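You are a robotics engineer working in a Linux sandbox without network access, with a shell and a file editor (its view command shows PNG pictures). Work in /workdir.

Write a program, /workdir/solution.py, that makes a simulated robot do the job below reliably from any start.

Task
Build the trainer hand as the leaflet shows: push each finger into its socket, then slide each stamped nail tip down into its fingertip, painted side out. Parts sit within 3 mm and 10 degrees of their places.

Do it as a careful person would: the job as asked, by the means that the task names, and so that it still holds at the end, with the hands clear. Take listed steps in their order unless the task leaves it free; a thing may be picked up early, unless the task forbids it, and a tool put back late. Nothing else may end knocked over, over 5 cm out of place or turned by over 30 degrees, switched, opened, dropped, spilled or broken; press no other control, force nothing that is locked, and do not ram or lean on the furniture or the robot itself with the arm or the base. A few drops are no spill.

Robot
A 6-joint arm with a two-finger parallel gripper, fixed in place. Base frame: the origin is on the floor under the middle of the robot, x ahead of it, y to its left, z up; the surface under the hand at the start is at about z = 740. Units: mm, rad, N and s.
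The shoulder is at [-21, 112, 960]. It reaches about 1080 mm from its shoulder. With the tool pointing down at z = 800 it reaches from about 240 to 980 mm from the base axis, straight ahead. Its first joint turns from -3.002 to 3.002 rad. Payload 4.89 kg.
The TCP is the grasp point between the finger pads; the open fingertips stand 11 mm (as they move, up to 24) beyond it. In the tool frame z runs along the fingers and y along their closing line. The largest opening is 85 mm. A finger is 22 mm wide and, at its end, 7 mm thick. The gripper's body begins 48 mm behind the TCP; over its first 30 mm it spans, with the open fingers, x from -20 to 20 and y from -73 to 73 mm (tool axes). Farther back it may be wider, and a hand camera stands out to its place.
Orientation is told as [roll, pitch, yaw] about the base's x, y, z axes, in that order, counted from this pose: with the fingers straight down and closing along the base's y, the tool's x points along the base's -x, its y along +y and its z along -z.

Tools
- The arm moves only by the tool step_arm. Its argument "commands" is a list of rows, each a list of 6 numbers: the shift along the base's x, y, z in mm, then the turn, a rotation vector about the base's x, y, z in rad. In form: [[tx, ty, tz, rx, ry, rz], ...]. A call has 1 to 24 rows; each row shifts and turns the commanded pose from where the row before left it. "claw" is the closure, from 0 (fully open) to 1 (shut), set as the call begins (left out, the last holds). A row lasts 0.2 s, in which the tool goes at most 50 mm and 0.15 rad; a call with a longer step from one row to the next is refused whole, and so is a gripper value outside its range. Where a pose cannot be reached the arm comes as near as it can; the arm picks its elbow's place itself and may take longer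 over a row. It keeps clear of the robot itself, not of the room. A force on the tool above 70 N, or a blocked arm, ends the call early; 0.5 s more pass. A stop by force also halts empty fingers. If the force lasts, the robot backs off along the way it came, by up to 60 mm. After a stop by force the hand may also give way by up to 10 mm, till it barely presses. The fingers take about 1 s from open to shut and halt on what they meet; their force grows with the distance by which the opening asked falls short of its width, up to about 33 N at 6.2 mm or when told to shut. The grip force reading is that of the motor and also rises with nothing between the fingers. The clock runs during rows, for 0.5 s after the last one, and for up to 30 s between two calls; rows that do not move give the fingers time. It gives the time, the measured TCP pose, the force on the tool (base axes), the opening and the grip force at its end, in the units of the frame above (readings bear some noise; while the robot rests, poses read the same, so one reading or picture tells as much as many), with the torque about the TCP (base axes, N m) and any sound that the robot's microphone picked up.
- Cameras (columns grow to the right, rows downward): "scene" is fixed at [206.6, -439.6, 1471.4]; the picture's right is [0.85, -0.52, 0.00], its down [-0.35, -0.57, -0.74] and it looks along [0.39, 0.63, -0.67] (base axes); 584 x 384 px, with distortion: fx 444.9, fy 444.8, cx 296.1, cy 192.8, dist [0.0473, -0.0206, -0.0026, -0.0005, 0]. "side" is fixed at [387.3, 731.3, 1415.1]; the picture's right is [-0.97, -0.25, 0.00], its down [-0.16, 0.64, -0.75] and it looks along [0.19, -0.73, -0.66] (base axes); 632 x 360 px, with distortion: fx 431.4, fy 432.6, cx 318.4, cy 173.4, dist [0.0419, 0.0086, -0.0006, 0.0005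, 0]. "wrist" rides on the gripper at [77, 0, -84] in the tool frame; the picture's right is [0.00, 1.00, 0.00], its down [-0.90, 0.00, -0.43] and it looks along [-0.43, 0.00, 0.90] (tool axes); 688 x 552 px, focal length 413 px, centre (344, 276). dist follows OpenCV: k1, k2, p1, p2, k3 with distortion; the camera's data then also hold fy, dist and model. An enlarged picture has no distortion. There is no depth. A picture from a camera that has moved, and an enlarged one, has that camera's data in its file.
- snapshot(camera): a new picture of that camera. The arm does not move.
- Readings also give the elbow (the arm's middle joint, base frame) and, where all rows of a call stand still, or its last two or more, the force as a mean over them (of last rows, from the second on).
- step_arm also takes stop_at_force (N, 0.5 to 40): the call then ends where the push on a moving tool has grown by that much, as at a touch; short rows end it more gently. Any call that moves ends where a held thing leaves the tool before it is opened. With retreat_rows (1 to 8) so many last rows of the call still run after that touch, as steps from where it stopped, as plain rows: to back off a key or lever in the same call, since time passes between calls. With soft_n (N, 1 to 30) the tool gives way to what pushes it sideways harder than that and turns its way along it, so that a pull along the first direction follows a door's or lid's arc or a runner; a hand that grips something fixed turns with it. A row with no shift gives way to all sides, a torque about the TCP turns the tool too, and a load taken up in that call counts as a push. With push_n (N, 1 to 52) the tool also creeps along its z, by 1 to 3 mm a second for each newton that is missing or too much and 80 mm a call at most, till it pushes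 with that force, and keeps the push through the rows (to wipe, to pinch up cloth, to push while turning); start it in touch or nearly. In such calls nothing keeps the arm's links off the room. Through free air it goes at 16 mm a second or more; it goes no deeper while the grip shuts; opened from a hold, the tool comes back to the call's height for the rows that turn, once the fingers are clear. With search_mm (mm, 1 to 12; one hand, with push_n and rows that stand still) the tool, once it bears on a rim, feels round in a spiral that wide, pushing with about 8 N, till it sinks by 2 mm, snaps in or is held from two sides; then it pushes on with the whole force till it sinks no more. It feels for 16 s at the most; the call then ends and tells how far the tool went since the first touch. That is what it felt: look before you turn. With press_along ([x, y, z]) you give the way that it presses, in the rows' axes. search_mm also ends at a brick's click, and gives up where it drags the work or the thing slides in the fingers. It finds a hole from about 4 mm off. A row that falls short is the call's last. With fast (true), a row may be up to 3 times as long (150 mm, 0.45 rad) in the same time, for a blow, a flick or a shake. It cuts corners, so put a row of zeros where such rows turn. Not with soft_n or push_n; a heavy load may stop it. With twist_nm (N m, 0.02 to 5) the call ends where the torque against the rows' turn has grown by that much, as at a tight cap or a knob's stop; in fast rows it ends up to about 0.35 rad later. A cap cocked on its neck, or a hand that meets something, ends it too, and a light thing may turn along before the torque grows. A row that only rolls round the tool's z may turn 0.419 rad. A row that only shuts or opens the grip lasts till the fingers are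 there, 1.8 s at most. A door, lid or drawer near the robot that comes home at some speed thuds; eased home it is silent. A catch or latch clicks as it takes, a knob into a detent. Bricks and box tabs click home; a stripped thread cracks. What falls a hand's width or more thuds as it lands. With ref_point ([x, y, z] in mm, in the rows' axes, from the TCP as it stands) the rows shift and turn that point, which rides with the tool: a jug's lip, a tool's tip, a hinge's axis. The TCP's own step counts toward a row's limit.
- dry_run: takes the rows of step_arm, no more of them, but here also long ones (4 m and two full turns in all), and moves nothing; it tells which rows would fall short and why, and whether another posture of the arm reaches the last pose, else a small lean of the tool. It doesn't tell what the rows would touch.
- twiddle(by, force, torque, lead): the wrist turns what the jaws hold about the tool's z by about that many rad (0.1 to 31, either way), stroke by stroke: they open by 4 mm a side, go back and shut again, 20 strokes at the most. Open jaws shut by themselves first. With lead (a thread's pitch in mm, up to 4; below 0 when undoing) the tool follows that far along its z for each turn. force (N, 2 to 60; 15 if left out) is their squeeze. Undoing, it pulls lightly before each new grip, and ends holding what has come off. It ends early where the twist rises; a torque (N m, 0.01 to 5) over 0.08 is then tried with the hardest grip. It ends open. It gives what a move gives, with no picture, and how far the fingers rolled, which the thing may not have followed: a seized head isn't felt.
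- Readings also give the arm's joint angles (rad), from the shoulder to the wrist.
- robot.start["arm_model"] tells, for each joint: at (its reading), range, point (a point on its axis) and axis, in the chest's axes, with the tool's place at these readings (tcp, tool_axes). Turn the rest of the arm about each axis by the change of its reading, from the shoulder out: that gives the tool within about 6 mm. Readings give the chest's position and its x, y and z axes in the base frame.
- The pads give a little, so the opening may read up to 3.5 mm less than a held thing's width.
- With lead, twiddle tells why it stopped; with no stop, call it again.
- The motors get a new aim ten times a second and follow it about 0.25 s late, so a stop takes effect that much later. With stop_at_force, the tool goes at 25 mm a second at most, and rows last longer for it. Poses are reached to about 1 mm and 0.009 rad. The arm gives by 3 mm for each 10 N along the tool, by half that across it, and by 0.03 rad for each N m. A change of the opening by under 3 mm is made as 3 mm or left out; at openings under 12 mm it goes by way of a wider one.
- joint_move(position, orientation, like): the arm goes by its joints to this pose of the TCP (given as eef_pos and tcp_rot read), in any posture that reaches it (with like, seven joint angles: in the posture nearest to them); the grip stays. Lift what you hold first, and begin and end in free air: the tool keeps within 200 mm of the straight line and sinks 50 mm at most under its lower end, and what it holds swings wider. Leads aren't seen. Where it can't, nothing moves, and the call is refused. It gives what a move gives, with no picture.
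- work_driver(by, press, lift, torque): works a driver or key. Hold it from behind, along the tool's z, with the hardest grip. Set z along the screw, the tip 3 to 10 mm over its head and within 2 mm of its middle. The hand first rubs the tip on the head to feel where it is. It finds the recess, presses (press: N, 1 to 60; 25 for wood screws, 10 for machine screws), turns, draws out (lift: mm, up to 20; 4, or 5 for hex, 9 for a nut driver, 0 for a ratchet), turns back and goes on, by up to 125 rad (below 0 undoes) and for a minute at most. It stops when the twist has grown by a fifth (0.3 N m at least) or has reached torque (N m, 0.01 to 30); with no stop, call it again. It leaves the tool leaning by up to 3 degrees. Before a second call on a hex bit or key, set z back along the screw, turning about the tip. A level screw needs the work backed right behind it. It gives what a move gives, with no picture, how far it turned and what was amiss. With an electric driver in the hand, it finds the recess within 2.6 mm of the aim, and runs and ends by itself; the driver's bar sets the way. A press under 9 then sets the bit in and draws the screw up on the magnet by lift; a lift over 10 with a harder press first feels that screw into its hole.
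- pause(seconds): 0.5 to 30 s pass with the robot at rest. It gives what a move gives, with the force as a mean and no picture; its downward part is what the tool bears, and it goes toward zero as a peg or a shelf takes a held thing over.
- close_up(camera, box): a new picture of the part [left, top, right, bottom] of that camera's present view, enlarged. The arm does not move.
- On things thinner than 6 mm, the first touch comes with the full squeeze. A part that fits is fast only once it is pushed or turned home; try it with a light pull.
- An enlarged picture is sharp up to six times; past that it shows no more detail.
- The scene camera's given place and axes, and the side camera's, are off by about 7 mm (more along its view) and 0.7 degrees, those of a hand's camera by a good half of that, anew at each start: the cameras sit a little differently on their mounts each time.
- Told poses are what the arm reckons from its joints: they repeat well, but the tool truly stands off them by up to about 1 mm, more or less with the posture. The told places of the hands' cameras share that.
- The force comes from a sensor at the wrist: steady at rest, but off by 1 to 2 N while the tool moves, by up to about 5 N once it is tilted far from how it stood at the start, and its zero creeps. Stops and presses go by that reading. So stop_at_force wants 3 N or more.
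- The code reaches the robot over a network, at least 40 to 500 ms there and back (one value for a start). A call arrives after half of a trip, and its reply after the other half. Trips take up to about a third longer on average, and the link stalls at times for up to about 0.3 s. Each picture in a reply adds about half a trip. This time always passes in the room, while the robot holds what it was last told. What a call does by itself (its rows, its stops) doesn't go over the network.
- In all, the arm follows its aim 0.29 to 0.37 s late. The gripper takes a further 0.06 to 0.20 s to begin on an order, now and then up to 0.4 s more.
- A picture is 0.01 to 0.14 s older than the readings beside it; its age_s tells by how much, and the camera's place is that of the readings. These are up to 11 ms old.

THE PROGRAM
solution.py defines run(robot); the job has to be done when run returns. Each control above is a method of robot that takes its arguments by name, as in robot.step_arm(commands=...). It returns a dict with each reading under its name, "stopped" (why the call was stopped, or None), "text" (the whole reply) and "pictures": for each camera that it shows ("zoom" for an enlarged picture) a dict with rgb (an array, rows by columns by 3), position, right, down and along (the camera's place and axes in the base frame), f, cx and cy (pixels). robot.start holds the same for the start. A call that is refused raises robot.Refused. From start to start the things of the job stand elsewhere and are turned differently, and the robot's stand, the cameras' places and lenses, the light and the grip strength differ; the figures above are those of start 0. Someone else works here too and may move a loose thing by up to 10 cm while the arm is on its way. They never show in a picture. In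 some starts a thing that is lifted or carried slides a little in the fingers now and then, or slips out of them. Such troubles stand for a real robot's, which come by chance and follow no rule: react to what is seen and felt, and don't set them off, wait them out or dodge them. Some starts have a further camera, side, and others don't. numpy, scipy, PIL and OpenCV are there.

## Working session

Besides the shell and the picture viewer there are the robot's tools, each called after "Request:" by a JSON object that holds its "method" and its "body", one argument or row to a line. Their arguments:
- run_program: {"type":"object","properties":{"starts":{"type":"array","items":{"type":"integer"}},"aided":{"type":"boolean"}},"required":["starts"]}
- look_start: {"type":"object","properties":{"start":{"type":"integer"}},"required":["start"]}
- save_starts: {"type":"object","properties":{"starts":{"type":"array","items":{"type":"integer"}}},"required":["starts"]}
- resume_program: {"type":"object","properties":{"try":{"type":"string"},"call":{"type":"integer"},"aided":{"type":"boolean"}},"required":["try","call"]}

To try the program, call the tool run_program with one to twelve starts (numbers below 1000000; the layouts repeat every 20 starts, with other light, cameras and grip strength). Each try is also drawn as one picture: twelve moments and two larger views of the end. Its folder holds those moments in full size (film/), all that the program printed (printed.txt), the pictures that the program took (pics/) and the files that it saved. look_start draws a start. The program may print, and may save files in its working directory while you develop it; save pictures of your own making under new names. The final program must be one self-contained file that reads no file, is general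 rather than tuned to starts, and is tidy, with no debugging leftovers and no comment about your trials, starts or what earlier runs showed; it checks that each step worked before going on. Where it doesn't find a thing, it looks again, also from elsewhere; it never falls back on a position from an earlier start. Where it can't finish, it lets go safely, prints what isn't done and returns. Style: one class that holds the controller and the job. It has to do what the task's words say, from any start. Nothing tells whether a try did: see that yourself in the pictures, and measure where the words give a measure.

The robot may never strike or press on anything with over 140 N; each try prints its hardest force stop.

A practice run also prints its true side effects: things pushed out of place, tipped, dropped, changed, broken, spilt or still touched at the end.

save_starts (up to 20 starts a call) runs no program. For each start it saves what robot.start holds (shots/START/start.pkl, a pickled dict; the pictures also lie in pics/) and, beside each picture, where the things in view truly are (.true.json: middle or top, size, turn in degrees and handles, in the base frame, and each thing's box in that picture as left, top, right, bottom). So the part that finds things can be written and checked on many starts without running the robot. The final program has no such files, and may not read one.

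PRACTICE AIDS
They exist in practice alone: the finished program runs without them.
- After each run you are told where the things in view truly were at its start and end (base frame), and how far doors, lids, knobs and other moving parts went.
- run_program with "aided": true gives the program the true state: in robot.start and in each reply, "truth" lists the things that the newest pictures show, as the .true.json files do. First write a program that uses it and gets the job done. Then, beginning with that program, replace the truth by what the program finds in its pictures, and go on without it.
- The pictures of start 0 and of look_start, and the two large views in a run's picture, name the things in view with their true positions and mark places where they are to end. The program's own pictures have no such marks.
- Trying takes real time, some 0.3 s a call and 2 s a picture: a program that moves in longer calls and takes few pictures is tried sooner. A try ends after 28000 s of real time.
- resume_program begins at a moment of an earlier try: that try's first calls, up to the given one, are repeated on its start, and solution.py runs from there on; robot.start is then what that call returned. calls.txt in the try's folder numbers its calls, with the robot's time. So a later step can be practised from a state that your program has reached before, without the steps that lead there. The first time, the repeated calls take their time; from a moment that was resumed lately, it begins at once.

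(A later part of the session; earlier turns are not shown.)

```bash
cd /workdir; sed -n 1,420p src/b_job.py
```

```text
def skin(view):
    return (view.red > .07) & (view.yellow > -.15) & (view.light > 22)


def odd_colour(view, surfaces, unseen):
    """The pixels whose colour is unlike that of the surface there: one of these, topmost first, or the table."""
    colour = np.clip(np.dstack([view.red, view.yellow, view.light / 500]) * 100 + 128, 0, 255).astype(np.uint8)
    size = min(201, int(36 * view.focal / (view.pose[2, 3] - surfaces[0][1][2, 3])) | 1)
    odd, rest = ~unseen & (view.light > 12), ~unseen
    for mask in [covered(view, [surface]) for surface in surfaces] + [rest]:
        own, rest = rest & mask, rest & ~mask
        if own.any():
            filled = np.where(own[..., None], colour, np.median(colour[own], axis=0).astype(np.uint8))
            change = colour - cv2.medianBlur(filled, size).astype(float)
            shaded = change[..., 2] < -1.5
            alike = np.where(shaded, norm(change[..., :2], axis=2) < 25, norm(change, axis=2) < 7)
            odd &= ~(alike & (cv2.dilate(own.astype(np.uint8), None, iterations=2) > 0))
    return odd


def skin_at(view, shape, place):
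    """Whether skin shows where an upright finger at this pose would have it."""
    body = covered(view, [(model([box((-5, -4), (-5, 5), (shape.top - 35, shape.top - 18))]), place)])
    return body.any() and skin(view)[body].mean() > .7


def paint_at(view, place):
    """The nail tip whose paint shows where a tip at this pose would have it, or None."""
    face = covered(view, [(model([box((-1.5, -1), (-3.5, 3.5), (26, 33))]), place)])
    face &= ~covered(view, view.hand, 1)
    if face.sum() < 12:
        return None
    red, yellow = np.median(view.red[face]), np.percentile(view.yellow[face], 70)
    if red > .2 and np.median(view.yellow[face]) < -.6:
        return SWIRL
    if red < -.17:
        return PENGUIN
    return SNOWFLAKE if -.36 < yellow < -.1 else None


def front_at(view, place):
    """The nail tip whose painted side shows at this pose, or None. The plain back may look white, too."""
    paint, face = paint_at(view, place), covered(view, [(model([box((-.1, .1), (-4, 4), (13, 30))]), place)])
    plain = not face.any() or np.ptp(np.percentile(view.yellow[face], (3, 97))) < .25
    return None if paint is SNOWFLAKE and plain else paint


GOOD = .42      # the least match of a model that is really there


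def fit_in_hole(views, shape, seat, depth, others):
    """Fits a part that is home at this seat or stands proud of it. A nail tip may also be caught askew."""
    play = (.5, .8, 1.5, .03, .03, .05) if shape.nail else (.4, .6, 1, 0, 0, .03)
    found = best(fit_pose(views, shape, shift(z=depth * share) @ seat, play, (4, 1.5, .8), others)
                 for share in (0, -.12, .3, .6))
    if not shape.nail or found.match > GOOD + .2:
        return found
    askew = [fit_pose(views, shape, seat @ shift(z=depth) @ turn('XY', *lean) @ shift(z=-3),
                      (1, 1.5, 2, .08, .08, .1), (5, 2, 1), others) for lean in product(range(-36, 37, 12), repeat=2)]
    return best([found] + [fit for fit in askew if fit.match > GOOD + .1 and front_at(views[0], fit.pose)])


# ---------------------------------------------------------------- the robot and its job

TABLE_HEIGHT = 740                      # roughly; the board's height is measured
FOCAL, PICTURE = 413, np.array([688, 552])
YAW_LIMIT, ARM_SKEW = 160, 12           # degrees; the wrist lies to the left of the arm's plane
OPENINGS, CLAWS = (0, 8.2, 17.2, 24.1, 38.3, 59.1, 77.2, 85.1), (1, .9, .8, .72, .55, .3, .1, 0)
REACH = 795                             # from the shoulder to the forearm's end
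WORK_AREA = (340, 450)                  # how far from the board's middle parts are looked for
LOOKOUTS = [(-50, -120), (-50, 180), (-260, -120), (-260, 180), (90, -150), (90, 150), (-100, 360), (-100, -330)]
FENCE = model([box((410, 900), (-900, 900), (0, 900)), box((-900, 900), (-900, -580), (0, 900))])
PROUD = 2.8                             # how far a part may seem to stand above its seat
GAP = 11                                # how much wider than a part the jaws open
REST, DOWN = [0] * 6, (0, 0, -1)
TRIES = 8


class HandBuilder:
    """Drives the arm and builds the hand. A step that fails raises RuntimeError and is tried anew."""

    def __init__(self, robot):
        self.robot = robot
        self.shoulder = np.add(robot.start['chest position'], robot.start['arm_model']['point'][0])
        self.correction = np.eye(4)     # the wrist camera's true pose in its told one
        self.calibrated = False
        self.bias, self.pictures = np.zeros(3), 0   # the camera's told place less the arm's reading
        self.tint = np.zeros(2)         # the table's redness and yellowness
        self.board = self.palm = None
        self.furniture = []             # (model, pose) of table and leaflet
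        self.loose = []                 # parts that are yet to be fitted
        self.seated = {}                # (place, is a nail tip) -> (model, pose on the palm)
        self.held = None                # a part, with its pose in the tool frame as `grip`
        self.setbacks = Counter()       # by step
        self.barred = []                # poses that the tool did not get to
        self.note(robot.start)

    # ------------------------------------------------------------ moving

    def note(self, reply):
        self.reply, self.opening = reply, reply['opening']
        self.tool = pose(Rotation.from_euler('xyz', reply['tcp_rot']).as_matrix(), reply['eef_pos'] + self.bias) @ HOME

    def step(self, rows, **options):
        """Runs rows of step_arm and tells why they were stopped, if so."""
        for first in range(0, len(rows), 24):
            self.note(self.robot.step_arm(commands=np.array(rows[first:first + 24], float).tolist(), **options))
            if self.reply['stopped']:
                break
        stopped, part = self.reply['stopped'], self.held
        if part and (self.opening < max(part.width / 2, part.width - 2.5) or 'left the tool' in str(stopped)):
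            self.held = None
            raise RuntimeError(f'the {part.shape.name} slipped out of the jaws')
        return stopped

    @staticmethod
    def path(poses, stride=45, swing=8):
        """Poses at short steps through the given ones. The yaw never goes by way of 180 degrees."""
        result = [poses[0]]
        for ends in zip(poses, poses[1:]):
            start, end = (np.r_[p[:3, 3], Rotation.from_matrix((p @ HOME)[:3, :3]).as_euler('ZYX', degrees=True)]
                          for p in ends)
            count = int(np.ceil(max(norm((end - start)[:3]) / stride, norm((end - start)[3:]) / swing)))
            result += [shift(*at[:3]) @ turn('ZYX', *at[3:]) @ HOME for at in np.linspace(start, end, count + 1)[1:]]
        return result

    def within_reach(self, tool):
        """The pose, drawn towards the robot as far as the arm's length asks."""
        plane, _, joint = wrist_joints(tool, self.shoulder)
        out, _, up = apply(inv(plane), joint)
        return shift(*plane[:3, 0] * min(0, np.sqrt(max(0, REACH ** 2 - up ** 2)) - out)) @ tool

    def rows(self, targets, stride=45, swing=8):
        poses = [self.tool, *map(self.within_reach, self.path([self.tool, *targets], stride, swing)[1:])]
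        return [np.r_[b[:3, 3] - a[:3, 3], untwist(b @ inv(a))[3:]] for a, b in zip(poses, poses[1:])]

    def move(self, *targets, opening=None):
        """Goes straight through the poses and comes to rest."""
        options = {} if opening is None else {'claw': float(np.interp(opening, OPENINGS, CLAWS))}
        stopped = self.step(self.rows(targets) + [REST] * 2, **options)
        miss = untwist(inv(targets[-1]) @ self.tool)
        if norm(miss[:3]) > 5 or norm(miss[3:]) > .05:
            self.barred.append(targets[-1])
            raise RuntimeError(f'the arm did not get there ({stopped})')

    def ease(self, target):
        """Goes slowly to the pose, and back again if it meets something."""
        start = self.tool
        if self.step(self.rows([target], 20) + [REST] * 2, stop_at_force=9):
            self.barred.append(target)
            self.move(start)
            raise RuntimeError('something is in the way')

    def set_jaws(self, opening):
        self.step([REST], claw=float(np.interp(opening, OPENINGS, CLAWS)))
        self.step([REST])

    def feel(self, way, strides, force):
        """Advances along `way` by these steps until the force rises. Tells whether it did."""
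        return bool(self.step([np.r_[np.multiply(way, stride), 0, 0, 0] for stride in strides], stop_at_force=force))

    def things(self, without=None):
        """All that is known to stand about, as (model, pose) pairs."""
        things = self.furniture + [(part.shape, part.pose) for part in self.loose if part is not without]
        if self.board is not None:
            things.append((BOARD, self.board))
        return things + self.hand()

    def hand(self):
        return [] if self.palm is None else [(PALM, self.palm), *carried(self.palm, self.seated.values())]

    def load(self):
        return [(self.held.shape, self.held.grip)] if self.held else []

    def room(self, tool, opening, things, load=()):
        """The gap that the gripper would have at this pose. The arm has to keep 8 mm more."""
        fence = [] if self.board is None else [(FENCE, self.board)]
        return min(clearance(carried(tool, [*gripper(round(opening)), (CAMERA, np.eye(4)), *load]), things),
                   clearance(arm(tool, self.shoulder), things + fence, 33) - 8)

    def shafts(self, tool, opening):
        """The poses back along a slanted tool's axis from which it can rise clear of all that overhangs it."""
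        things, load = self.things(), self.load()
        for back in range(0, 130, 15):
            foot = tool @ shift(z=-back)
            if back and self.room(foot, opening, things, load) < 1.5:
                return
            if tool[2, 2] < -.99 or all(self.room(self.within_reach(shift(z=rise) @ foot), opening, things, load) > 4
                                        for rise in range(15, 200, 12)):
                yield foot

    def open_above(self, tool, opening):
        return next(self.shafts(tool, opening), None) is not None

    def back_out(self):
        foot = next(self.shafts(self.tool, self.opening), self.tool)
        if not np.allclose(foot, self.tool):
            self.move(foot)

    def route(self, target, opening):
        """The poses above the tool and above the target between which the way is clear."""
        things = self.things()
        for lift in range(0, 400, 15):
            height = max(self.tool[2, 3], target[2, 3]) + lift
            above = [shift(z=height - end[2, 3]) @ end for end in (self.tool, target)]
            across = [self.within_reach(at) for at in self.path(above, 30, 15)]
            if all(self.room(at, opening, things, self.load()) > 14 for at in across):
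                return above
        raise RuntimeError('there is no clear way')

    def travel(self, target, opening=None, gently=True):
        """Goes up, across and down to the target, clear of everything. The jaws take the new opening on the way."""
        self.back_out()
        foot = next(self.shafts(target, self.opening if opening is None else opening), target)
        up, above = self.route(foot, max(self.opening, opening or 0))
        if opening is not None and opening > self.opening + 3 and self.room(self.tool, opening, self.things()) < 10:
            self.move(self.within_reach(up))
        if gently and above[2, 3] > foot[2, 3] + 5:
            self.move(up, self.within_reach(above), opening=opening)
            self.ease(foot)
        else:
            self.move(up, above, foot, opening=opening)
        if not np.allclose(foot, target):
            self.ease(target)

    def reachable(self, *targets):
        """Whether the arm can take these poses, and was not held up near one like them before."""
        misses = [untwist(inv(barred) @ target) for barred, target in product(self.barred, targets)]
        if (any(norm(miss[:3]) < 150 and norm(miss[3:]) < .2 for miss in misses)
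                or not all(np.allclose(self.within_reach(target), target) for target in targets)):
            return False
        above = shift(z=max(0, targets[0][2, 3] + 150 - self.tool[2, 3])) @ self.tool
        rows = self.rows([above, shift(z=150) @ targets[0], *targets], 1000, 45)
        try:
            return 'row' not in str(self.robot.dry_run(commands=np.array(rows).tolist()).get('would fall short'))
        except self.robot.Refused:
            return False

    # ------------------------------------------------------------ seeing

    def picture(self, points=None, margin=0):
        """A wrist picture, enlarged about the points if there are any."""
        if points is None:
            picture = self.robot.snapshot(camera='wrist')['pictures']['wrist']
        else:
            seen = apply(inv(self.tool @ MOUNT @ self.correction), np.reshape(points, (-1, 3)))
            pixels = seen[:, :2] / seen[:, 2:] * FOCAL + PICTURE / 2
            size = np.ptp(pixels, axis=0) + 2 * margin * FOCAL / seen[:, 2].min()
            half = PICTURE / 2 * np.clip((size / PICTURE).max(), 1 / 6, 1)
            middle = np.clip((pixels.min(0) + pixels.max(0)) / 2, half, PICTURE - half)
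            picture = self.robot.close_up(camera='wrist', box=[*(middle - half).tolist(), *(middle + half).tolist()])
            picture = picture['pictures']['zoom']
        view = make_view(picture, self.correction, self.opening, self.tint)
        self.pictures += 1
        self.bias = self.bias + (view.tool[:3, 3] - self.tool[:3, 3]) / self.pictures
        self.tool = view.tool
        return view

    def look(self, target, back, up, half=None, yaw=0, aside=0):
        """Looks down at the target from so far back, up and to the left of it; from higher if that is safer."""
        things, yaw = self.things(), np.clip(wrap(yaw), -YAW_LIMIT, YAW_LIMIT)
        for rise in range(0, 400, 25):
            eye = shift(*target) @ turn('z', yaw) @ shift(-back, aside, up + rise)
            tool = self.within_reach(eye @ HOME @ shift(*-MOUNT[:3, 3]))
            if self.room(tool, 85, things, self.load()) > 18:
                break
        self.travel(tool, None if self.held else 85, gently=False)
        if half is None:
            return self.picture()
        return self.picture(apply(shift(*target) @ turn('z', yaw), [(0, -half, 0), (0, half, 0)]))

    def board_yaw(self):
        return heading(self.board[:, 0])

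    def board_in(self, view, height):
        """The largest blue patch as a level pose, and whether that is the whole board."""
        clear = ~covered(view, view.hand, 6)
        patches = blobs(clear & (view.yellow < np.median(view.yellow[clear]) - .3) & (view.light > 25))
        if not patches or len(patches[0]) < 2000:
            return None, False
        pixels = np.vstack([patch for patch in patches if len(patch) > len(patches[0]) / 6])
        guess, width, length = rectangle(on_plane(view, pixels, height))
        if abs(length - 2 * BOARD_HALF[1]) > 90 or abs(width - 2 * BOARD_HALF[0]) > 40:
            return guess, False
        if not self.calibrated:
            height = view.pose[2, 3] - (view.pose[2, 3] - height) * 2 * BOARD_HALF[1] / length
            guess = rectangle(on_plane(view, pixels, height))[0]
        found = fit_pose([view], BOARD, guess, (3, 3, 0 if self.calibrated else 4, 0, 0, .01), (12, 5, 3))
        return found.pose, found.match > GOOD

    def find_board(self):
        """Finds the blue board and returns a picture of all of it."""
        spots = [] if self.board is None else [self.board[:2, 3]]
        height = self.board[2, 3] if self.calibrated else TABLE_HEIGHT + BOARD_THICKNESS
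        self.back_out()
        self.move(self.within_reach(shift(z=max(0, height + 380 - self.tool[2, 3])) @ self.tool))
        for spot in spots + [(620, 50), (620, 300), (620, -150), (800, 0), (450, 0)]:
            for _ in range(3):
                view = self.look((*spot, height), 100, 490)
                if not self.calibrated:
                    self.aim_by_pads(view)
                board, whole = self.board_in(view, height)
                if board is None:
                    break
                if whole and norm(board[:2, 3] - spot) < 40:
                    self.board = board
                    return view
                spot = board[:2, 3]
        raise RuntimeError('the board is not to be seen')

    def find_furniture(self, view):
        """Takes the table's tint, and finds the leaflet that leans behind the board."""
        table = self.board @ shift(z=-BOARD_THICKNESS)
        strip = covered(view, [(model([box((-160, -95), (-300, 300), (-1, 0))]), table)])
        tint = np.array([np.median(view.red[strip]), np.median(view.yellow[strip])])
        self.tint, view.red, view.yellow = self.tint + tint, view.red - tint[0], view.yellow - tint[1]
        self.furniture = [(model([box((-900, 900), (-1200, 1200), (-60, 0))]), table)]
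        behind = covered(view, [(model([box((92, 290), (-450, 450), (-1, 0))]), table)]) & ~covered(view, view.hand, 3)
        patches = [patch for patch in blobs(behind & (view.yellow < -.1), 5) if len(patch) > 450]
        if patches:
            foot = on_plane(view, cv2.convexHull(np.vstack(patches).astype(np.int32)), table[2, 3])
            up = table[:3, :3] @ (135, 0, 265)
            self.furniture.append((model([solid(np.vstack([foot, foot + up, foot + up * (2, 2, 0)]))]), np.eye(4)))

    def find_palm(self, view):
        """Finds the palm by its black base, in a picture from high above."""
        height = self.board[2, 3]
        clear = ~covered(view, view.hand + self.furniture[1:], 5)
        dark = clear & (view.light < .5 * np.median(view.light)) & (abs(view.red) < .12) & (view.yellow > -.5)
        for patch in blobs(dark)[:3]:
            mask = np.zeros(dark.shape, np.uint8)
            mask[patch[:, 1], patch[:, 0]] = 1
            outline = on_plane(view, np.argwhere(mask > cv2.erode(mask, None))[:, ::-1], height + 12)
            base = shift(z=height) @ base_along(outline)
            guesses = [base @ turn('z', yaw) @ shift(y=-5) for yaw in (0, 180)]
            if self.seated:
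                guesses = [max(guesses, key=lambda guess: guess[:, 0] @ self.palm[:, 0])]
            found = best(fit_pose([view], PALM, guess, (4, 4, 0 if self.calibrated else 2, 0, 0, .04), (12, 5, 2.5),
                                  riders=self.seated.values()) for guess in guesses)
            if found.match > GOOD - .1:
                self.palm = found.pose
                return
        raise RuntimeError('the palm is not to be seen')

    def aim_by_pads(self, view):
        """Finds roughly how the camera sits on its mount, from where the pads show."""
        def fit(offset):
            guess, jaws = inv(MOUNT) @ shift(z=offset) @ MOUNT, jaw_poses(view.opening)
            found = fit_edges([(view, JAW, [])] * 2,
                              lambda values: [inv(MOUNT @ guess @ twist(values)) @ jaw for jaw in jaws],
                              [3.5] * 3 + [.005] * 3, (11, 4, 1.5, .8))
            found.pose = guess @ twist(found.values)
            return found

        self.correction = best(fit(offset) for offset in range(-15, 16, 3)).pose
        view.pose = view.told @ self.correction

    def aim_camera(self, pad_views, palm_views):
        """Finds just how the camera sits on its mount, from the pads and from the palm seen from several sides."""
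        jaws = [(view, jaw) for view in pad_views for jaw in jaw_poses(view.opening)]
        items = [(view, JAW, []) for view, _ in jaws] + [(view, PALM, carried(inv(view.pose), view.hand))
                                                         for view in palm_views]

        def palm(values):
            return self.palm @ twist([*values[6:9], 0, 0, values[9]])

        def placing(values):
            correction = self.correction @ twist(values[:6])
            return ([inv(MOUNT @ correction) @ jaw for _, jaw in jaws]
                    + [inv(view.told @ correction) @ palm(values) for view in palm_views])

        for reaches in [(6, 3, 1.5), (2, 1, .5, .5)]:
            found = fit_edges(items, placing, [1] * 3 + [.005] * 3 + [1, 1, 1, .01], reaches)
            self.palm, self.correction = palm(found.values), self.correction @ twist(found.values[:6])
        for view in [*pad_views, *palm_views]:
            view.pose = view.told @ self.correction
        if found.match < GOOD + .15:
            raise RuntimeError('the wrist camera cannot be calibrated')

    def look_at_hand(self):
        return self.look(apply(self.palm, (0, 12, 115)), 130, 250, 105, heading(self.palm[:, 0]))

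    def calibrate(self, overview):
        """Looks at the palm from three sides, to calibrate the camera and to measure the board's height."""
        top, yaw = apply(self.palm, (0, 10, 60)), self.board_yaw()
        views = [self.look(top, 45, 240, 105, yaw + side) for side in (-90, 90)] + [self.look_at_hand()]
        self.palm = fit_pose(views, PALM, self.palm, (3, 3, 3, 0, 0, .02), (12, 5, 3)).pose
        self.set_jaws(20)
        pads = self.picture(apply(self.tool, list(product((-11, 11), (-17, 17), (-14, 23)))), 3)
        self.aim_camera([overview, pads], views)
        self.board = fit_pose([overview, *views], BOARD, self.board, (2, 2, 2, 0, 0, .004), (8, 3, 1), self.hand()).pose
        self.calibrated = True
        return views[-1]

    def measure_palm(self):
        view = self.look_at_hand()
        found = fit_pose([view], PALM, self.palm, (2, 2, .3, 0, 0, .02), (8, 3, 1.5, .8),
                         carried(view.tool, self.load()), riders=self.seated.values())
        if found.match < GOOD:
            raise RuntimeError('the palm does not look as it should')
        self.palm = found.pose
        return view

    def outer_side(self, place):
        """The sense in which to turn the tool so that its camera is on the side away from the taller fingers."""
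        return -1 if apply(inv(self.palm), place[:3, 3])[1] > 25 else 1

    def part_in_hole(self, view, shape, seat, depth, others):
        """Fits a part in its hole. A nail tip that does not seem to be home is looked at from the side as well."""
        found = fit_in_hole([view], shape, seat, depth, others)
        if shape.nail and found.match > GOOD and found.pose[2, 3] > seat[2, 3] + PROUD:
            yaw = self.board_yaw() + 60 * self.outer_side(seat)
            side = self.look(apply(seat, (0, 0, depth + 10)), 130, 190, 35, yaw)
            found = fit_in_hole([view, side], shape, seat, depth, others)
        return found

    def check_hand(self, view):
        """Notes which parts sit in their places. One that stands proud counts as loose."""
```

```bash
cd /workdir; sed -n 420,780p src/b_job.py
```

```text
        """Notes which parts sit in their places. One that stands proud counts as loose."""
        for place, shape in JOB:
            known = self.seated.pop((place, shape.nail), None)
            if shape.nail and (place, False) not in self.seated:
                continue
            seat = self.palm @ known[1] if known else self.seat_of(place, shape)
            found = self.part_in_hole(view, shape, seat, shape.depth, self.hand() + carried(view.tool, self.load()))
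            shows = paint_at(view, found.pose) is shape if shape.nail else skin_at(view, shape, found.pose)
            if shows and found.match > GOOD:
                if found.pose[2, 3] < self.seat_of(place, shape)[2, 3] + PROUD:
                    self.seated[place, shape.nail] = shape, inv(self.palm) @ seat
                else:
                    self.loose.append(Record(shape=shape, pose=found.pose, upright=True))

    def missing(self, kinds):
        """Those of these kinds of which a part is neither fitted nor found."""
        found = [part.shape for part in self.loose] + [shape for shape, _ in (*self.seated.values(), *self.load())]
        lacking = Counter(shape.name for _, shape in JOB) - Counter(shape.name for shape in found)
        return [kind for kind in kinds if lacking[kind.name]]

    def standing_finger(self, views, hole, shapes):
        """The finger that stands in this hole of the rack, with its pose, or None."""
        foot, others = self.board @ shift(*hole[:2]), self.things()
        if not skin_at(views[0], THUMB, foot):
            return None

        def fit(shape, yaw):
            return fit_pose(views, shape, foot @ turn('z', yaw), (.8, .8, .8, 0, 0, .17), (3, 1.2), others)

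        shape = best(fit(shape, yaw) for shape in shapes for yaw in (-30, 30, 90, 180)).shape
        found = best(fit(shape, yaw) for yaw in range(0, 360, 24))
        found = fit_pose(views, shape, found.pose, (.5, .5, .5, 0, 0, .08), (1.5, .8), others)
        return Record(shape=shape, pose=found.pose, upright=True) if found.match > GOOD else None

    def survey_fingers(self):
        middle, yaw = apply(self.board, (-20, 200, 55)), self.board_yaw()
        views = [self.look(middle, 150, 250, 125, yaw), self.look(middle, 30, 260, 125, yaw)]
        for hole in HOLES:
            part = self.missing(FINGERS) and self.standing_finger(views, hole, self.missing(FINGERS))
            if part:
                self.loose.append(part)

    def look_at_nails(self):
        return self.look(apply(self.board, (-22, -195, 20)), 215, 245, 110, self.board_yaw())

    def standing_nail(self, view, slot, likely):
        """The nail tip that stands in this slot of the rack, or None. One that shows its back is the likely one."""
        seat = self.board @ shift(*slot[:2])
        found = self.part_in_hole(view, SWIRL, seat, slot[2], self.things())
        paint = front_at(view, found.pose)
        if likely and not paint:
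            seat = seat @ turn('z', 180)
            found = self.part_in_hole(view, likely, seat, slot[2], self.things())
        if found.match < (GOOD - .15 if paint else GOOD - .05) or not (paint or likely):
            return None
        proud = found.pose[2, 3] > seat[2, 3] + PROUD
        return Record(shape=paint or likely, pose=found.pose if proud else seat, upright=True)

    def survey_nails(self):
        view = self.look_at_nails()
        parts = [self.standing_nail(view, slot, None) for slot in SLOTS]
        self.loose += filter(None, parts)
        for slot in [slot for slot, part in zip(SLOTS, parts) if not part]:
            self.loose += filter(None, [self.standing_nail(view, slot, kind) for kind in self.missing(NAILS)[:1]])

    def surfaces(self):
        """What a part may lie on besides the table, topmost first: the palm's base, the racks and the board."""
        return [(model(PALM.solids[:1]), self.palm)] + [(model([body]), self.board) for body in BOARD.solids[::-1]]

    def support_under(self, point):
        """The height of the level surface at this spot."""
        for shape, place in self.surfaces():
            top = shape.solids[0].corners[:, 2].max()
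            if (shape.solids[0].planes @ (*apply(inv(place), point)[:2], top - 1, 1)).max() < 0:
                return place[2, 3] + top
        return self.board[2, 3] - BOARD_THICKNESS

    def floors_about(self, point, radius):
        return {self.support_under(point + (x, y, 0)) for x, y in polygon(radius, 8)}

    def stray_patches(self, view, nail, others):
        """The level poses of the patches that may be a lying nail tip, or finger, the likeliest first."""
        unseen = covered(view, standing_out(others, self.board[2, 3] + 20) + view.hand, 2)
        mask = odd_colour(view, self.surfaces(), unseen) if nail else skin(view) & ~unseen
        least, usual, most = ((6, 16), (13, 34), (26, 48)) if nail else ((9, 15), (21, 55), (45, 115))
        height = self.board[2, 3] + (0 if nail else 8)
        patches = [rectangle(on_plane(view, pixels, height)) for pixels in blobs(mask, 5, 30)]
        patches.sort(key=lambda patch: norm(np.log(np.add(patch[1:], 1) / usual)))
        return [place for place, *sides in patches
                if np.less(least, sides).all() and np.less(sides, most).all()
                and (abs((inv(self.board) @ place)[:2, 3]) < WORK_AREA).all()]

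    def lying_part(self, near, shapes, others):
        """Looks closely at a part of one of these shapes that lies near a point. Returns it, or None."""
        nail, yaw = shapes[0].nail, self.board_yaw()
        behind = apply(inv(self.board), near)[0] > 0
        views = [self.look(near, -10 if behind else 25, 230, 60 if nail else 85, yaw)]
        patches = [patch for patch in self.stray_patches(views[0], nail, others) if norm(patch[:3, 3] - near) < 45]
        if not patches:
            return None
        axis = patches[0] @ turn('z', 90)
        middle = axis[:3, 3]
        aside = 90 * np.sign(apply(inv(self.palm), middle)[1])
        views.append(self.look(middle, -10 if behind else 80, 220, 45 if nail else 70, yaw, aside))
        floors = self.floors_about(middle, 14 if nail else 30)
        stances = [(floor, 0) for floor in floors]
        if len(floors) > 1:
            stances += [((min(floors) + max(floors)) / 2, slope) for slope in (-30, -17, 17, 30)]

        def fit(shape, guess, spread, reaches):
            return fit_pose(views, shape, guess, spread, reaches, others, (0, 0, shape.top / 2))

        found = best(fit(shape, shift(z=floor + shape.half[0] - middle[2]) @ axis @ turn('ZYZ', way, 90 + slope, roll)
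                         @ shift(z=-shape.waist), (2.5, 2.5, 4, .09, .09, 0), (12, 4, 1.5, .8))
                     for shape, (floor, slope), way, roll in product(
                         shapes[:1] if nail else shapes, stances, (0, 180), [0] if nail else (0, 90, 180, 270)))
        if nail:
            paint = front_at(views[0], found.pose)
            if paint:
                found.shape = paint
            else:
                found.pose = found.pose @ shift(NAIL_THICKNESS * .6) @ turn('z', 180)
        found = fit(found.shape, found.pose, (1, 1, 1, .03, .03, 0 if nail else .1), (3, 1.5, .8))
        if found.match > GOOD + .05 and any(found.shape is shape for shape in shapes):
            hover = np.clip(clearance([(found.shape, found.pose)], others), -4, 4)
            return Record(shape=found.shape, pose=shift(z=-hover) @ found.pose, upright=False)
        return None

    def survey_strays(self, overview):
        """Searches the table, from one place after another, for the parts that are not in their racks."""
        examined = []
        for eye in [None, *LOOKOUTS]:
            if not self.missing(FINGERS + NAILS):
                return
            view = self.look(apply(self.board, (*eye, 0)), 0, 400, yaw=self.board_yaw()) if eye else overview
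            for kinds in (FINGERS, NAILS):
                for patch in self.stray_patches(view, kinds is NAILS, self.things())[:3]:
                    if self.missing(kinds) and all(norm(patch[:3, 3] - spot) > 6 for spot in examined):
                        examined.append(patch[:3, 3])
                        part = self.lying_part(patch[:3, 3], self.missing(kinds), self.things())
                        self.loose += [part] if part else []

    def survey_hand(self):
        """Finds the board and the palm afresh, and returns the overview. Loose parts go with the board."""
        before = self.board
        overview = self.find_board()
        self.find_furniture(overview)
        for part in self.loose:
            part.pose = self.board @ inv(before) @ part.pose
        self.find_palm(overview)
        self.check_hand(self.measure_palm() if self.calibrated else self.calibrate(overview))
        return overview

    def survey_parts(self, overview):
        """Finds the parts that are not fitted yet."""
        if self.missing(NAILS):
            self.survey_nails()
        if self.missing(FINGERS):
            self.survey_fingers()
        self.survey_strays(overview)

    # ------------------------------------------------------------ taking and placing

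    def grasp(self, part, tool, width):
        """Moves the open jaws in along their length, shuts them on the part and checks its width.

        A nail tip that is taken by its rim would shoot out of the full squeeze, and gets a light one.
        """
        way, by_rim = tool[:3, 2], part.shape.nail and not part.upright
        self.move(shift(*way * -((tool[:3, 3] - self.tool[:3, 3]) @ way)) @ tool)
        distance = (tool[:3, 3] - self.tool[:3, 3]) @ way
        count = int(np.ceil(distance / 4))
        strides = [(distance - 6) / count] * count + [.6] * 10 if by_rim else [distance / count] * count
        if self.feel(way, strides, 3.5 if by_rim else 5) and (tool[:3, 3] - self.tool[:3, 3]) @ way > 3.5:
            self.move(shift(*way * -distance) @ self.tool)
            raise RuntimeError(f'the jaws met something on their way to the {part.shape.name}')
        self.set_jaws(width - 3.5 if by_rim else 0)
        self.loose = [other for other in self.loose if other is not part]
        if abs(self.opening - width) > (2 if by_rim else min(4, .45 * width)):
            self.set_jaws(min(85, max(self.opening, width) + 10))
            self.move(shift(*way * -distance) @ self.tool)
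            raise RuntimeError(f'the jaws missed the {part.shape.name}')
        actual, part.grip = inv(self.tool) @ part.pose, inv(tool) @ part.pose
        part.grip[[0, 2], 3] = actual[[0, 2], 3]
        part.width, part.down, part.setbacks, self.held = self.opening, -tool[2, :3], 0, part

    def check_grip(self, view):
        """Measures how the part sits between the pads, where it may have sunk or turned."""
        part, pads = self.held, shift(z=fingertip(self.opening) - 8)
        item, eye = [(view, part.shape, carried(inv(view.pose), view.hand))], inv(view.pose) @ view.tool

        def fit(sunk, angle, spread, reaches):
            def grip(values):
                return shift(*sunk * part.down) @ pads @ twist(values) @ turn('y', angle) @ inv(pads) @ part.grip

            found = fit_edges(item, lambda values: [eye @ grip(values)], spread, reaches)
            found.grip, found.worth = grip(found.values), found.match - abs(sunk) / 500 - abs(angle) / 300
            return found

        found = fit(0, 0, (.5, .1, .5, .003, .01, .01), (2, 1, .6))
        slid = max((fit(sunk, angle, (1, .1, 1.5, .003, .04, .01), (6, 2.5, 1, .6))
                    for sunk, angle in product(range(0, 16, 3), range(-40, 41, 8))), key=lambda fit: fit.worth)
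        found = slid if slid.worth > found.match + .1 else found
        if found.match < GOOD - .05:
            raise RuntimeError(f'the {part.shape.name} does not sit in the jaws as it should')
        part.grip = found.grip

    def off_seat(self, seat):
        return (self.tool @ self.held.grip)[:3, 3] - seat[:3, 3]

    def enter(self, seat, depth, least=5):
        """Lowers the held part into a hole of this depth. Tells whether it went in by `least` or more."""
        part = self.held
        home = seat @ inv(part.grip)
        if self.room(shift(z=4) @ home, self.opening + GAP, self.things()) < -1:
            return False
        self.ease(shift(z=depth + 11) @ home)
        for count, height in enumerate((7, 4, 2), 1):
            error = self.off_seat(seat)
            self.step([np.r_[-error[:2] / count, depth + height - error[2], 0, 0, 0], REST])
        misses = [1.8] if not part.shape.nail else [.7] if part.upright else [.8, 1.6, 2.4, 3.2]
        for aside in [(0, 0), *[(side * miss, 0) for miss in misses for side in (1, -1)], (0, 2.2), (0, -2.2)]:
            if any(aside):
                self.step([np.r_[seat[:3, :3] @ (*aside, depth + 2) - self.off_seat(seat), 0, 0, 0], REST])
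            self.feel(DOWN, [1] * 6 + [2] * 5 + [.7] * 9, least + 1)
            if self.off_seat(seat)[2] < depth - least:
                return True
            self.step([[0, 0, depth + 3 - self.off_seat(seat)[2], 0, 0, 0]])
        return False

    def push_home(self, seat):
        for force in (8, 12):
            self.feel(DOWN, [.6] * int(min(24, max(0, self.off_seat(seat)[2]) / .6 + 12)), force)
            if self.off_seat(seat)[2] < 1:
                break

    def release(self, gap=GAP):
        """Opens the jaws a little, draws them off the part, and returns it."""
        part, self.held = self.held, None
        part.pose = self.tool @ part.grip
        self.set_jaws(min(85, self.opening + gap))
        self.move(self.tool @ shift(z=-part.shape.held_length - 15))
        return part

    def within_limit(self, *tools):
        """Whether the last joint, which makes up for the turn of the first, stays off its ends."""
        for tool in tools:
            bearing, yaw = heading(apply(tool, (0, 0, -WRIST)) - self.shoulder), wrap(heading(tool[:, 1]) - 90)
            if abs(bearing - ARM_SKEW - yaw) > YAW_LIMIT or abs(yaw) > 172:
                return False
        return True

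    def grasp_from_above(self, shape, place, seat, things):
        """The best grasp of an upright part: the tool's pose in the part's frame, its room both where the
        part is and at its seat, and its worth. The camera is best on the outer side, where no taller
        finger hides the seat.
        """
        width = 2 * shape.half[0]
        outer = 90 * self.outer_side(seat)
        choices = []
        for side, offset in product((outer, -outer), (0, 2, 4, -2, -4)):
            tool = shift(z=shape.top - shape.held_length + fingertip(width)) @ turn('z', side) @ HOME @ shift(offset)
            room = min(self.room(at @ tool, width + GAP, things) if self.within_limit(at @ tool) else -10
                       for at in (place, seat))
            choices.append(Record(tool=tool, room=room, worth=min(room, 3.5) - (side != outer) - abs(offset) / 10))
        return max(choices, key=lambda choice: choice.worth)

    def take_upright(self, part, seat):
        shape = part.shape
        grasp = self.grasp_from_above(shape, part.pose, seat, self.things(part))
        if grasp.room < 1:
            raise RuntimeError(f'there is no room to take the {shape.name}')
        self.travel(part.pose @ shift(z=shape.held_length + 12) @ grasp.tool, 2 * shape.half[0] + GAP)
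        view = self.picture(apply(part.pose, [(0, 0, shape.top), (0, 0, shape.top - 45)]), 14)
        spread, leans = ((.5, .7, .3, 0, .03, .02), (0, -7, 7)) if shape.nail else ((.8, .8, .3, 0, 0, .06), [0])
        found = best(fit_pose([view], shape, part.pose @ turn('y', lean) @ shift(-lean / 10), spread, (3, 1.2, .6),
                              self.things(part), (0, 0, 6)) for lean in leans)
        if found.match < GOOD - .15 * shape.nail:
            raise RuntimeError(f'the {shape.name} is no longer where it was')
        change, waist = inv(part.pose) @ found.pose, np.array([0, 0, shape.waist])
        part.pose = part.pose @ shift(*apply(change, waist) - waist) @ turn('z', heading(change[:, 0]))
        self.grasp(part, part.pose @ grasp.tool, 2 * shape.half[0])
        self.move(self.tool @ shift(z=-shape.depth - 20))

    def plan_rack(self, part, grip, width):
        """The best free hole for a part that is held so, and the part's pose in it; or None."""
        shape, things = part.shape, self.things(part)
        seat = self.seat_of(*next(step for step in self.undone() + JOB if step[1] is shape))
        choices = []
        for hole, yaw in product(SLOTS if shape.nail else HOLES, range(0, 360, 180 if shape.nail else 30)):
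            place = self.board @ shift(*hole[:2]) @ turn('z', yaw)
            tool, taken = place @ inv(grip), [other.pose[:3, 3] for other in self.loose if other is not part]
            if (all(norm(foot - place[:3, 3]) > 10 for foot in taken) and self.within_limit(tool)
                    and clearance([(shape, shift(z=hole[2] + 1) @ place)], things) > 0):
                room = self.room(shift(z=4) @ tool, width + GAP, things)
                if room > 1:
                    worth = self.grasp_from_above(shape, place, seat, things).worth + 2 * tool[:, 2] @ self.board[:, 0]
                    choices.append(Record(hole=hole, pose=place, worth=worth + min(room, 2) + room / 100))
        return next((spot for spot in sorted(choices, key=lambda spot: -spot.worth)
                     if self.open_above(shift(z=spot.hole[2] + 30) @ spot.pose @ inv(grip), width)), None)

    def rack(self, spot):
        """Stands the held part in a hole of its rack and lets go of it. Tells whether it went in."""
        part = self.held
        self.travel(shift(z=spot.hole[2] + 30) @ spot.pose @ inv(part.grip))
        view = self.picture([apply(self.board, spot.hole), apply(self.tool @ part.grip, (0, 0, part.shape.top))], 30)
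        self.check_grip(view)
        others = [thing for thing in self.things() if thing[0] is not BOARD] + carried(self.tool, self.load())
        found = fit_pose([view], BOARD, self.board, (.7, .7, .3, 0, 0, 0), (3, 1.2), others)
        if found.match < GOOD:
            raise RuntimeError('the board is no longer where it was')
        seat = shift(*found.pose[:3, 3] - self.board[:3, 3]) @ spot.pose
        if not self.enter(seat, spot.hole[2], 3 if part.shape.nail else 5):
            return False
        if not part.shape.nail:
            self.push_home(seat)
        self.release()
        return True

    # ------------------------------------------------------------ standing a lying part up

    @staticmethod
    def axis_of(part):
        """A level frame at the middle of a lying part's body, with x towards its tip."""
        return shift(*apply(part.pose, (0, 0, part.shape.waist))) @ turn('z', heading(part.pose[:, 2]))

    @staticmethod
    def leans(part):
        """Whether the part is a nail tip with one end up on something."""
        return part.shape.nail and abs(part.pose[2, 2]) > .15

    def lying_grasp(self, part, along, yaw, pitch, aside=0):
        """A grasp of a lying part: the tool's pose, the jaws' width on it and round it, and their room.

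        The pads stay just off the floor for a finger, and touch it for a nail tip.
        """
        shape, axis = part.shape, self.axis_of(part)
        endwise, flatness = yaw % 180 == 90, abs(part.pose[2, 0]) / norm(part.pose[2, :2])
        width = shape.top if endwise else 2 * np.interp(flatness, (0, 1), shape.half)
        opening = min(85, width + (7 if shape.nail else GAP))
        tool = axis @ shift(along) @ turn('ZY', yaw, pitch) @ HOME @ shift(aside, 0, 3 - fingertip(width))
        bottom = axis[2, 3] - shape.half[0] - self.leans(part) * shape.waist * abs(part.pose[2, 2])
        floor = max([bottom - 3] + [floor for floor in self.floors_about(axis[:3, 3], 20) if floor < bottom + 3])
        lowest = apply(tool, [(x, 0, fingertip(width)) for x in (-11, 11)])[:, 2].min()
        tool = shift(z=floor + (-1.5 if shape.nail else .8) - lowest) @ tool
        things = standing_out(self.things(part), floor + 2)
        room = min(self.room(tool @ shift(z=-back), opening, things) for back in (0, 20, 40))
        room = min(room, self.room(shift(z=40) @ tool, width, things))
        return Record(tool=tool, width=width, opening=opening, room=room)

    def propped_grasp(self, part):
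        """The grasp of a nail tip that is propped on an edge, with the pads' corners reaching under its sides."""
        width, things = 2 * part.shape.half[1], self.things(part)
        axis = self.axis_of(part) @ turn('y', -np.degrees(np.arcsin(part.pose[2, 2])))
        for along, under in product((1, 0, -1, -2, -3), (4.6, 4)):
            tool = axis @ shift(along, 0, -under) @ turn('y', 62) @ HOME @ shift(11, 0, -fingertip(width))
            if min(self.room(tool @ shift(z=-back), width + 8, things) for back in (0, 20, 40)) > .7:
                return Record(tool=tool, width=width, opening=width + 8)
        return None

    def feasible(self, grasp, *onward):
```

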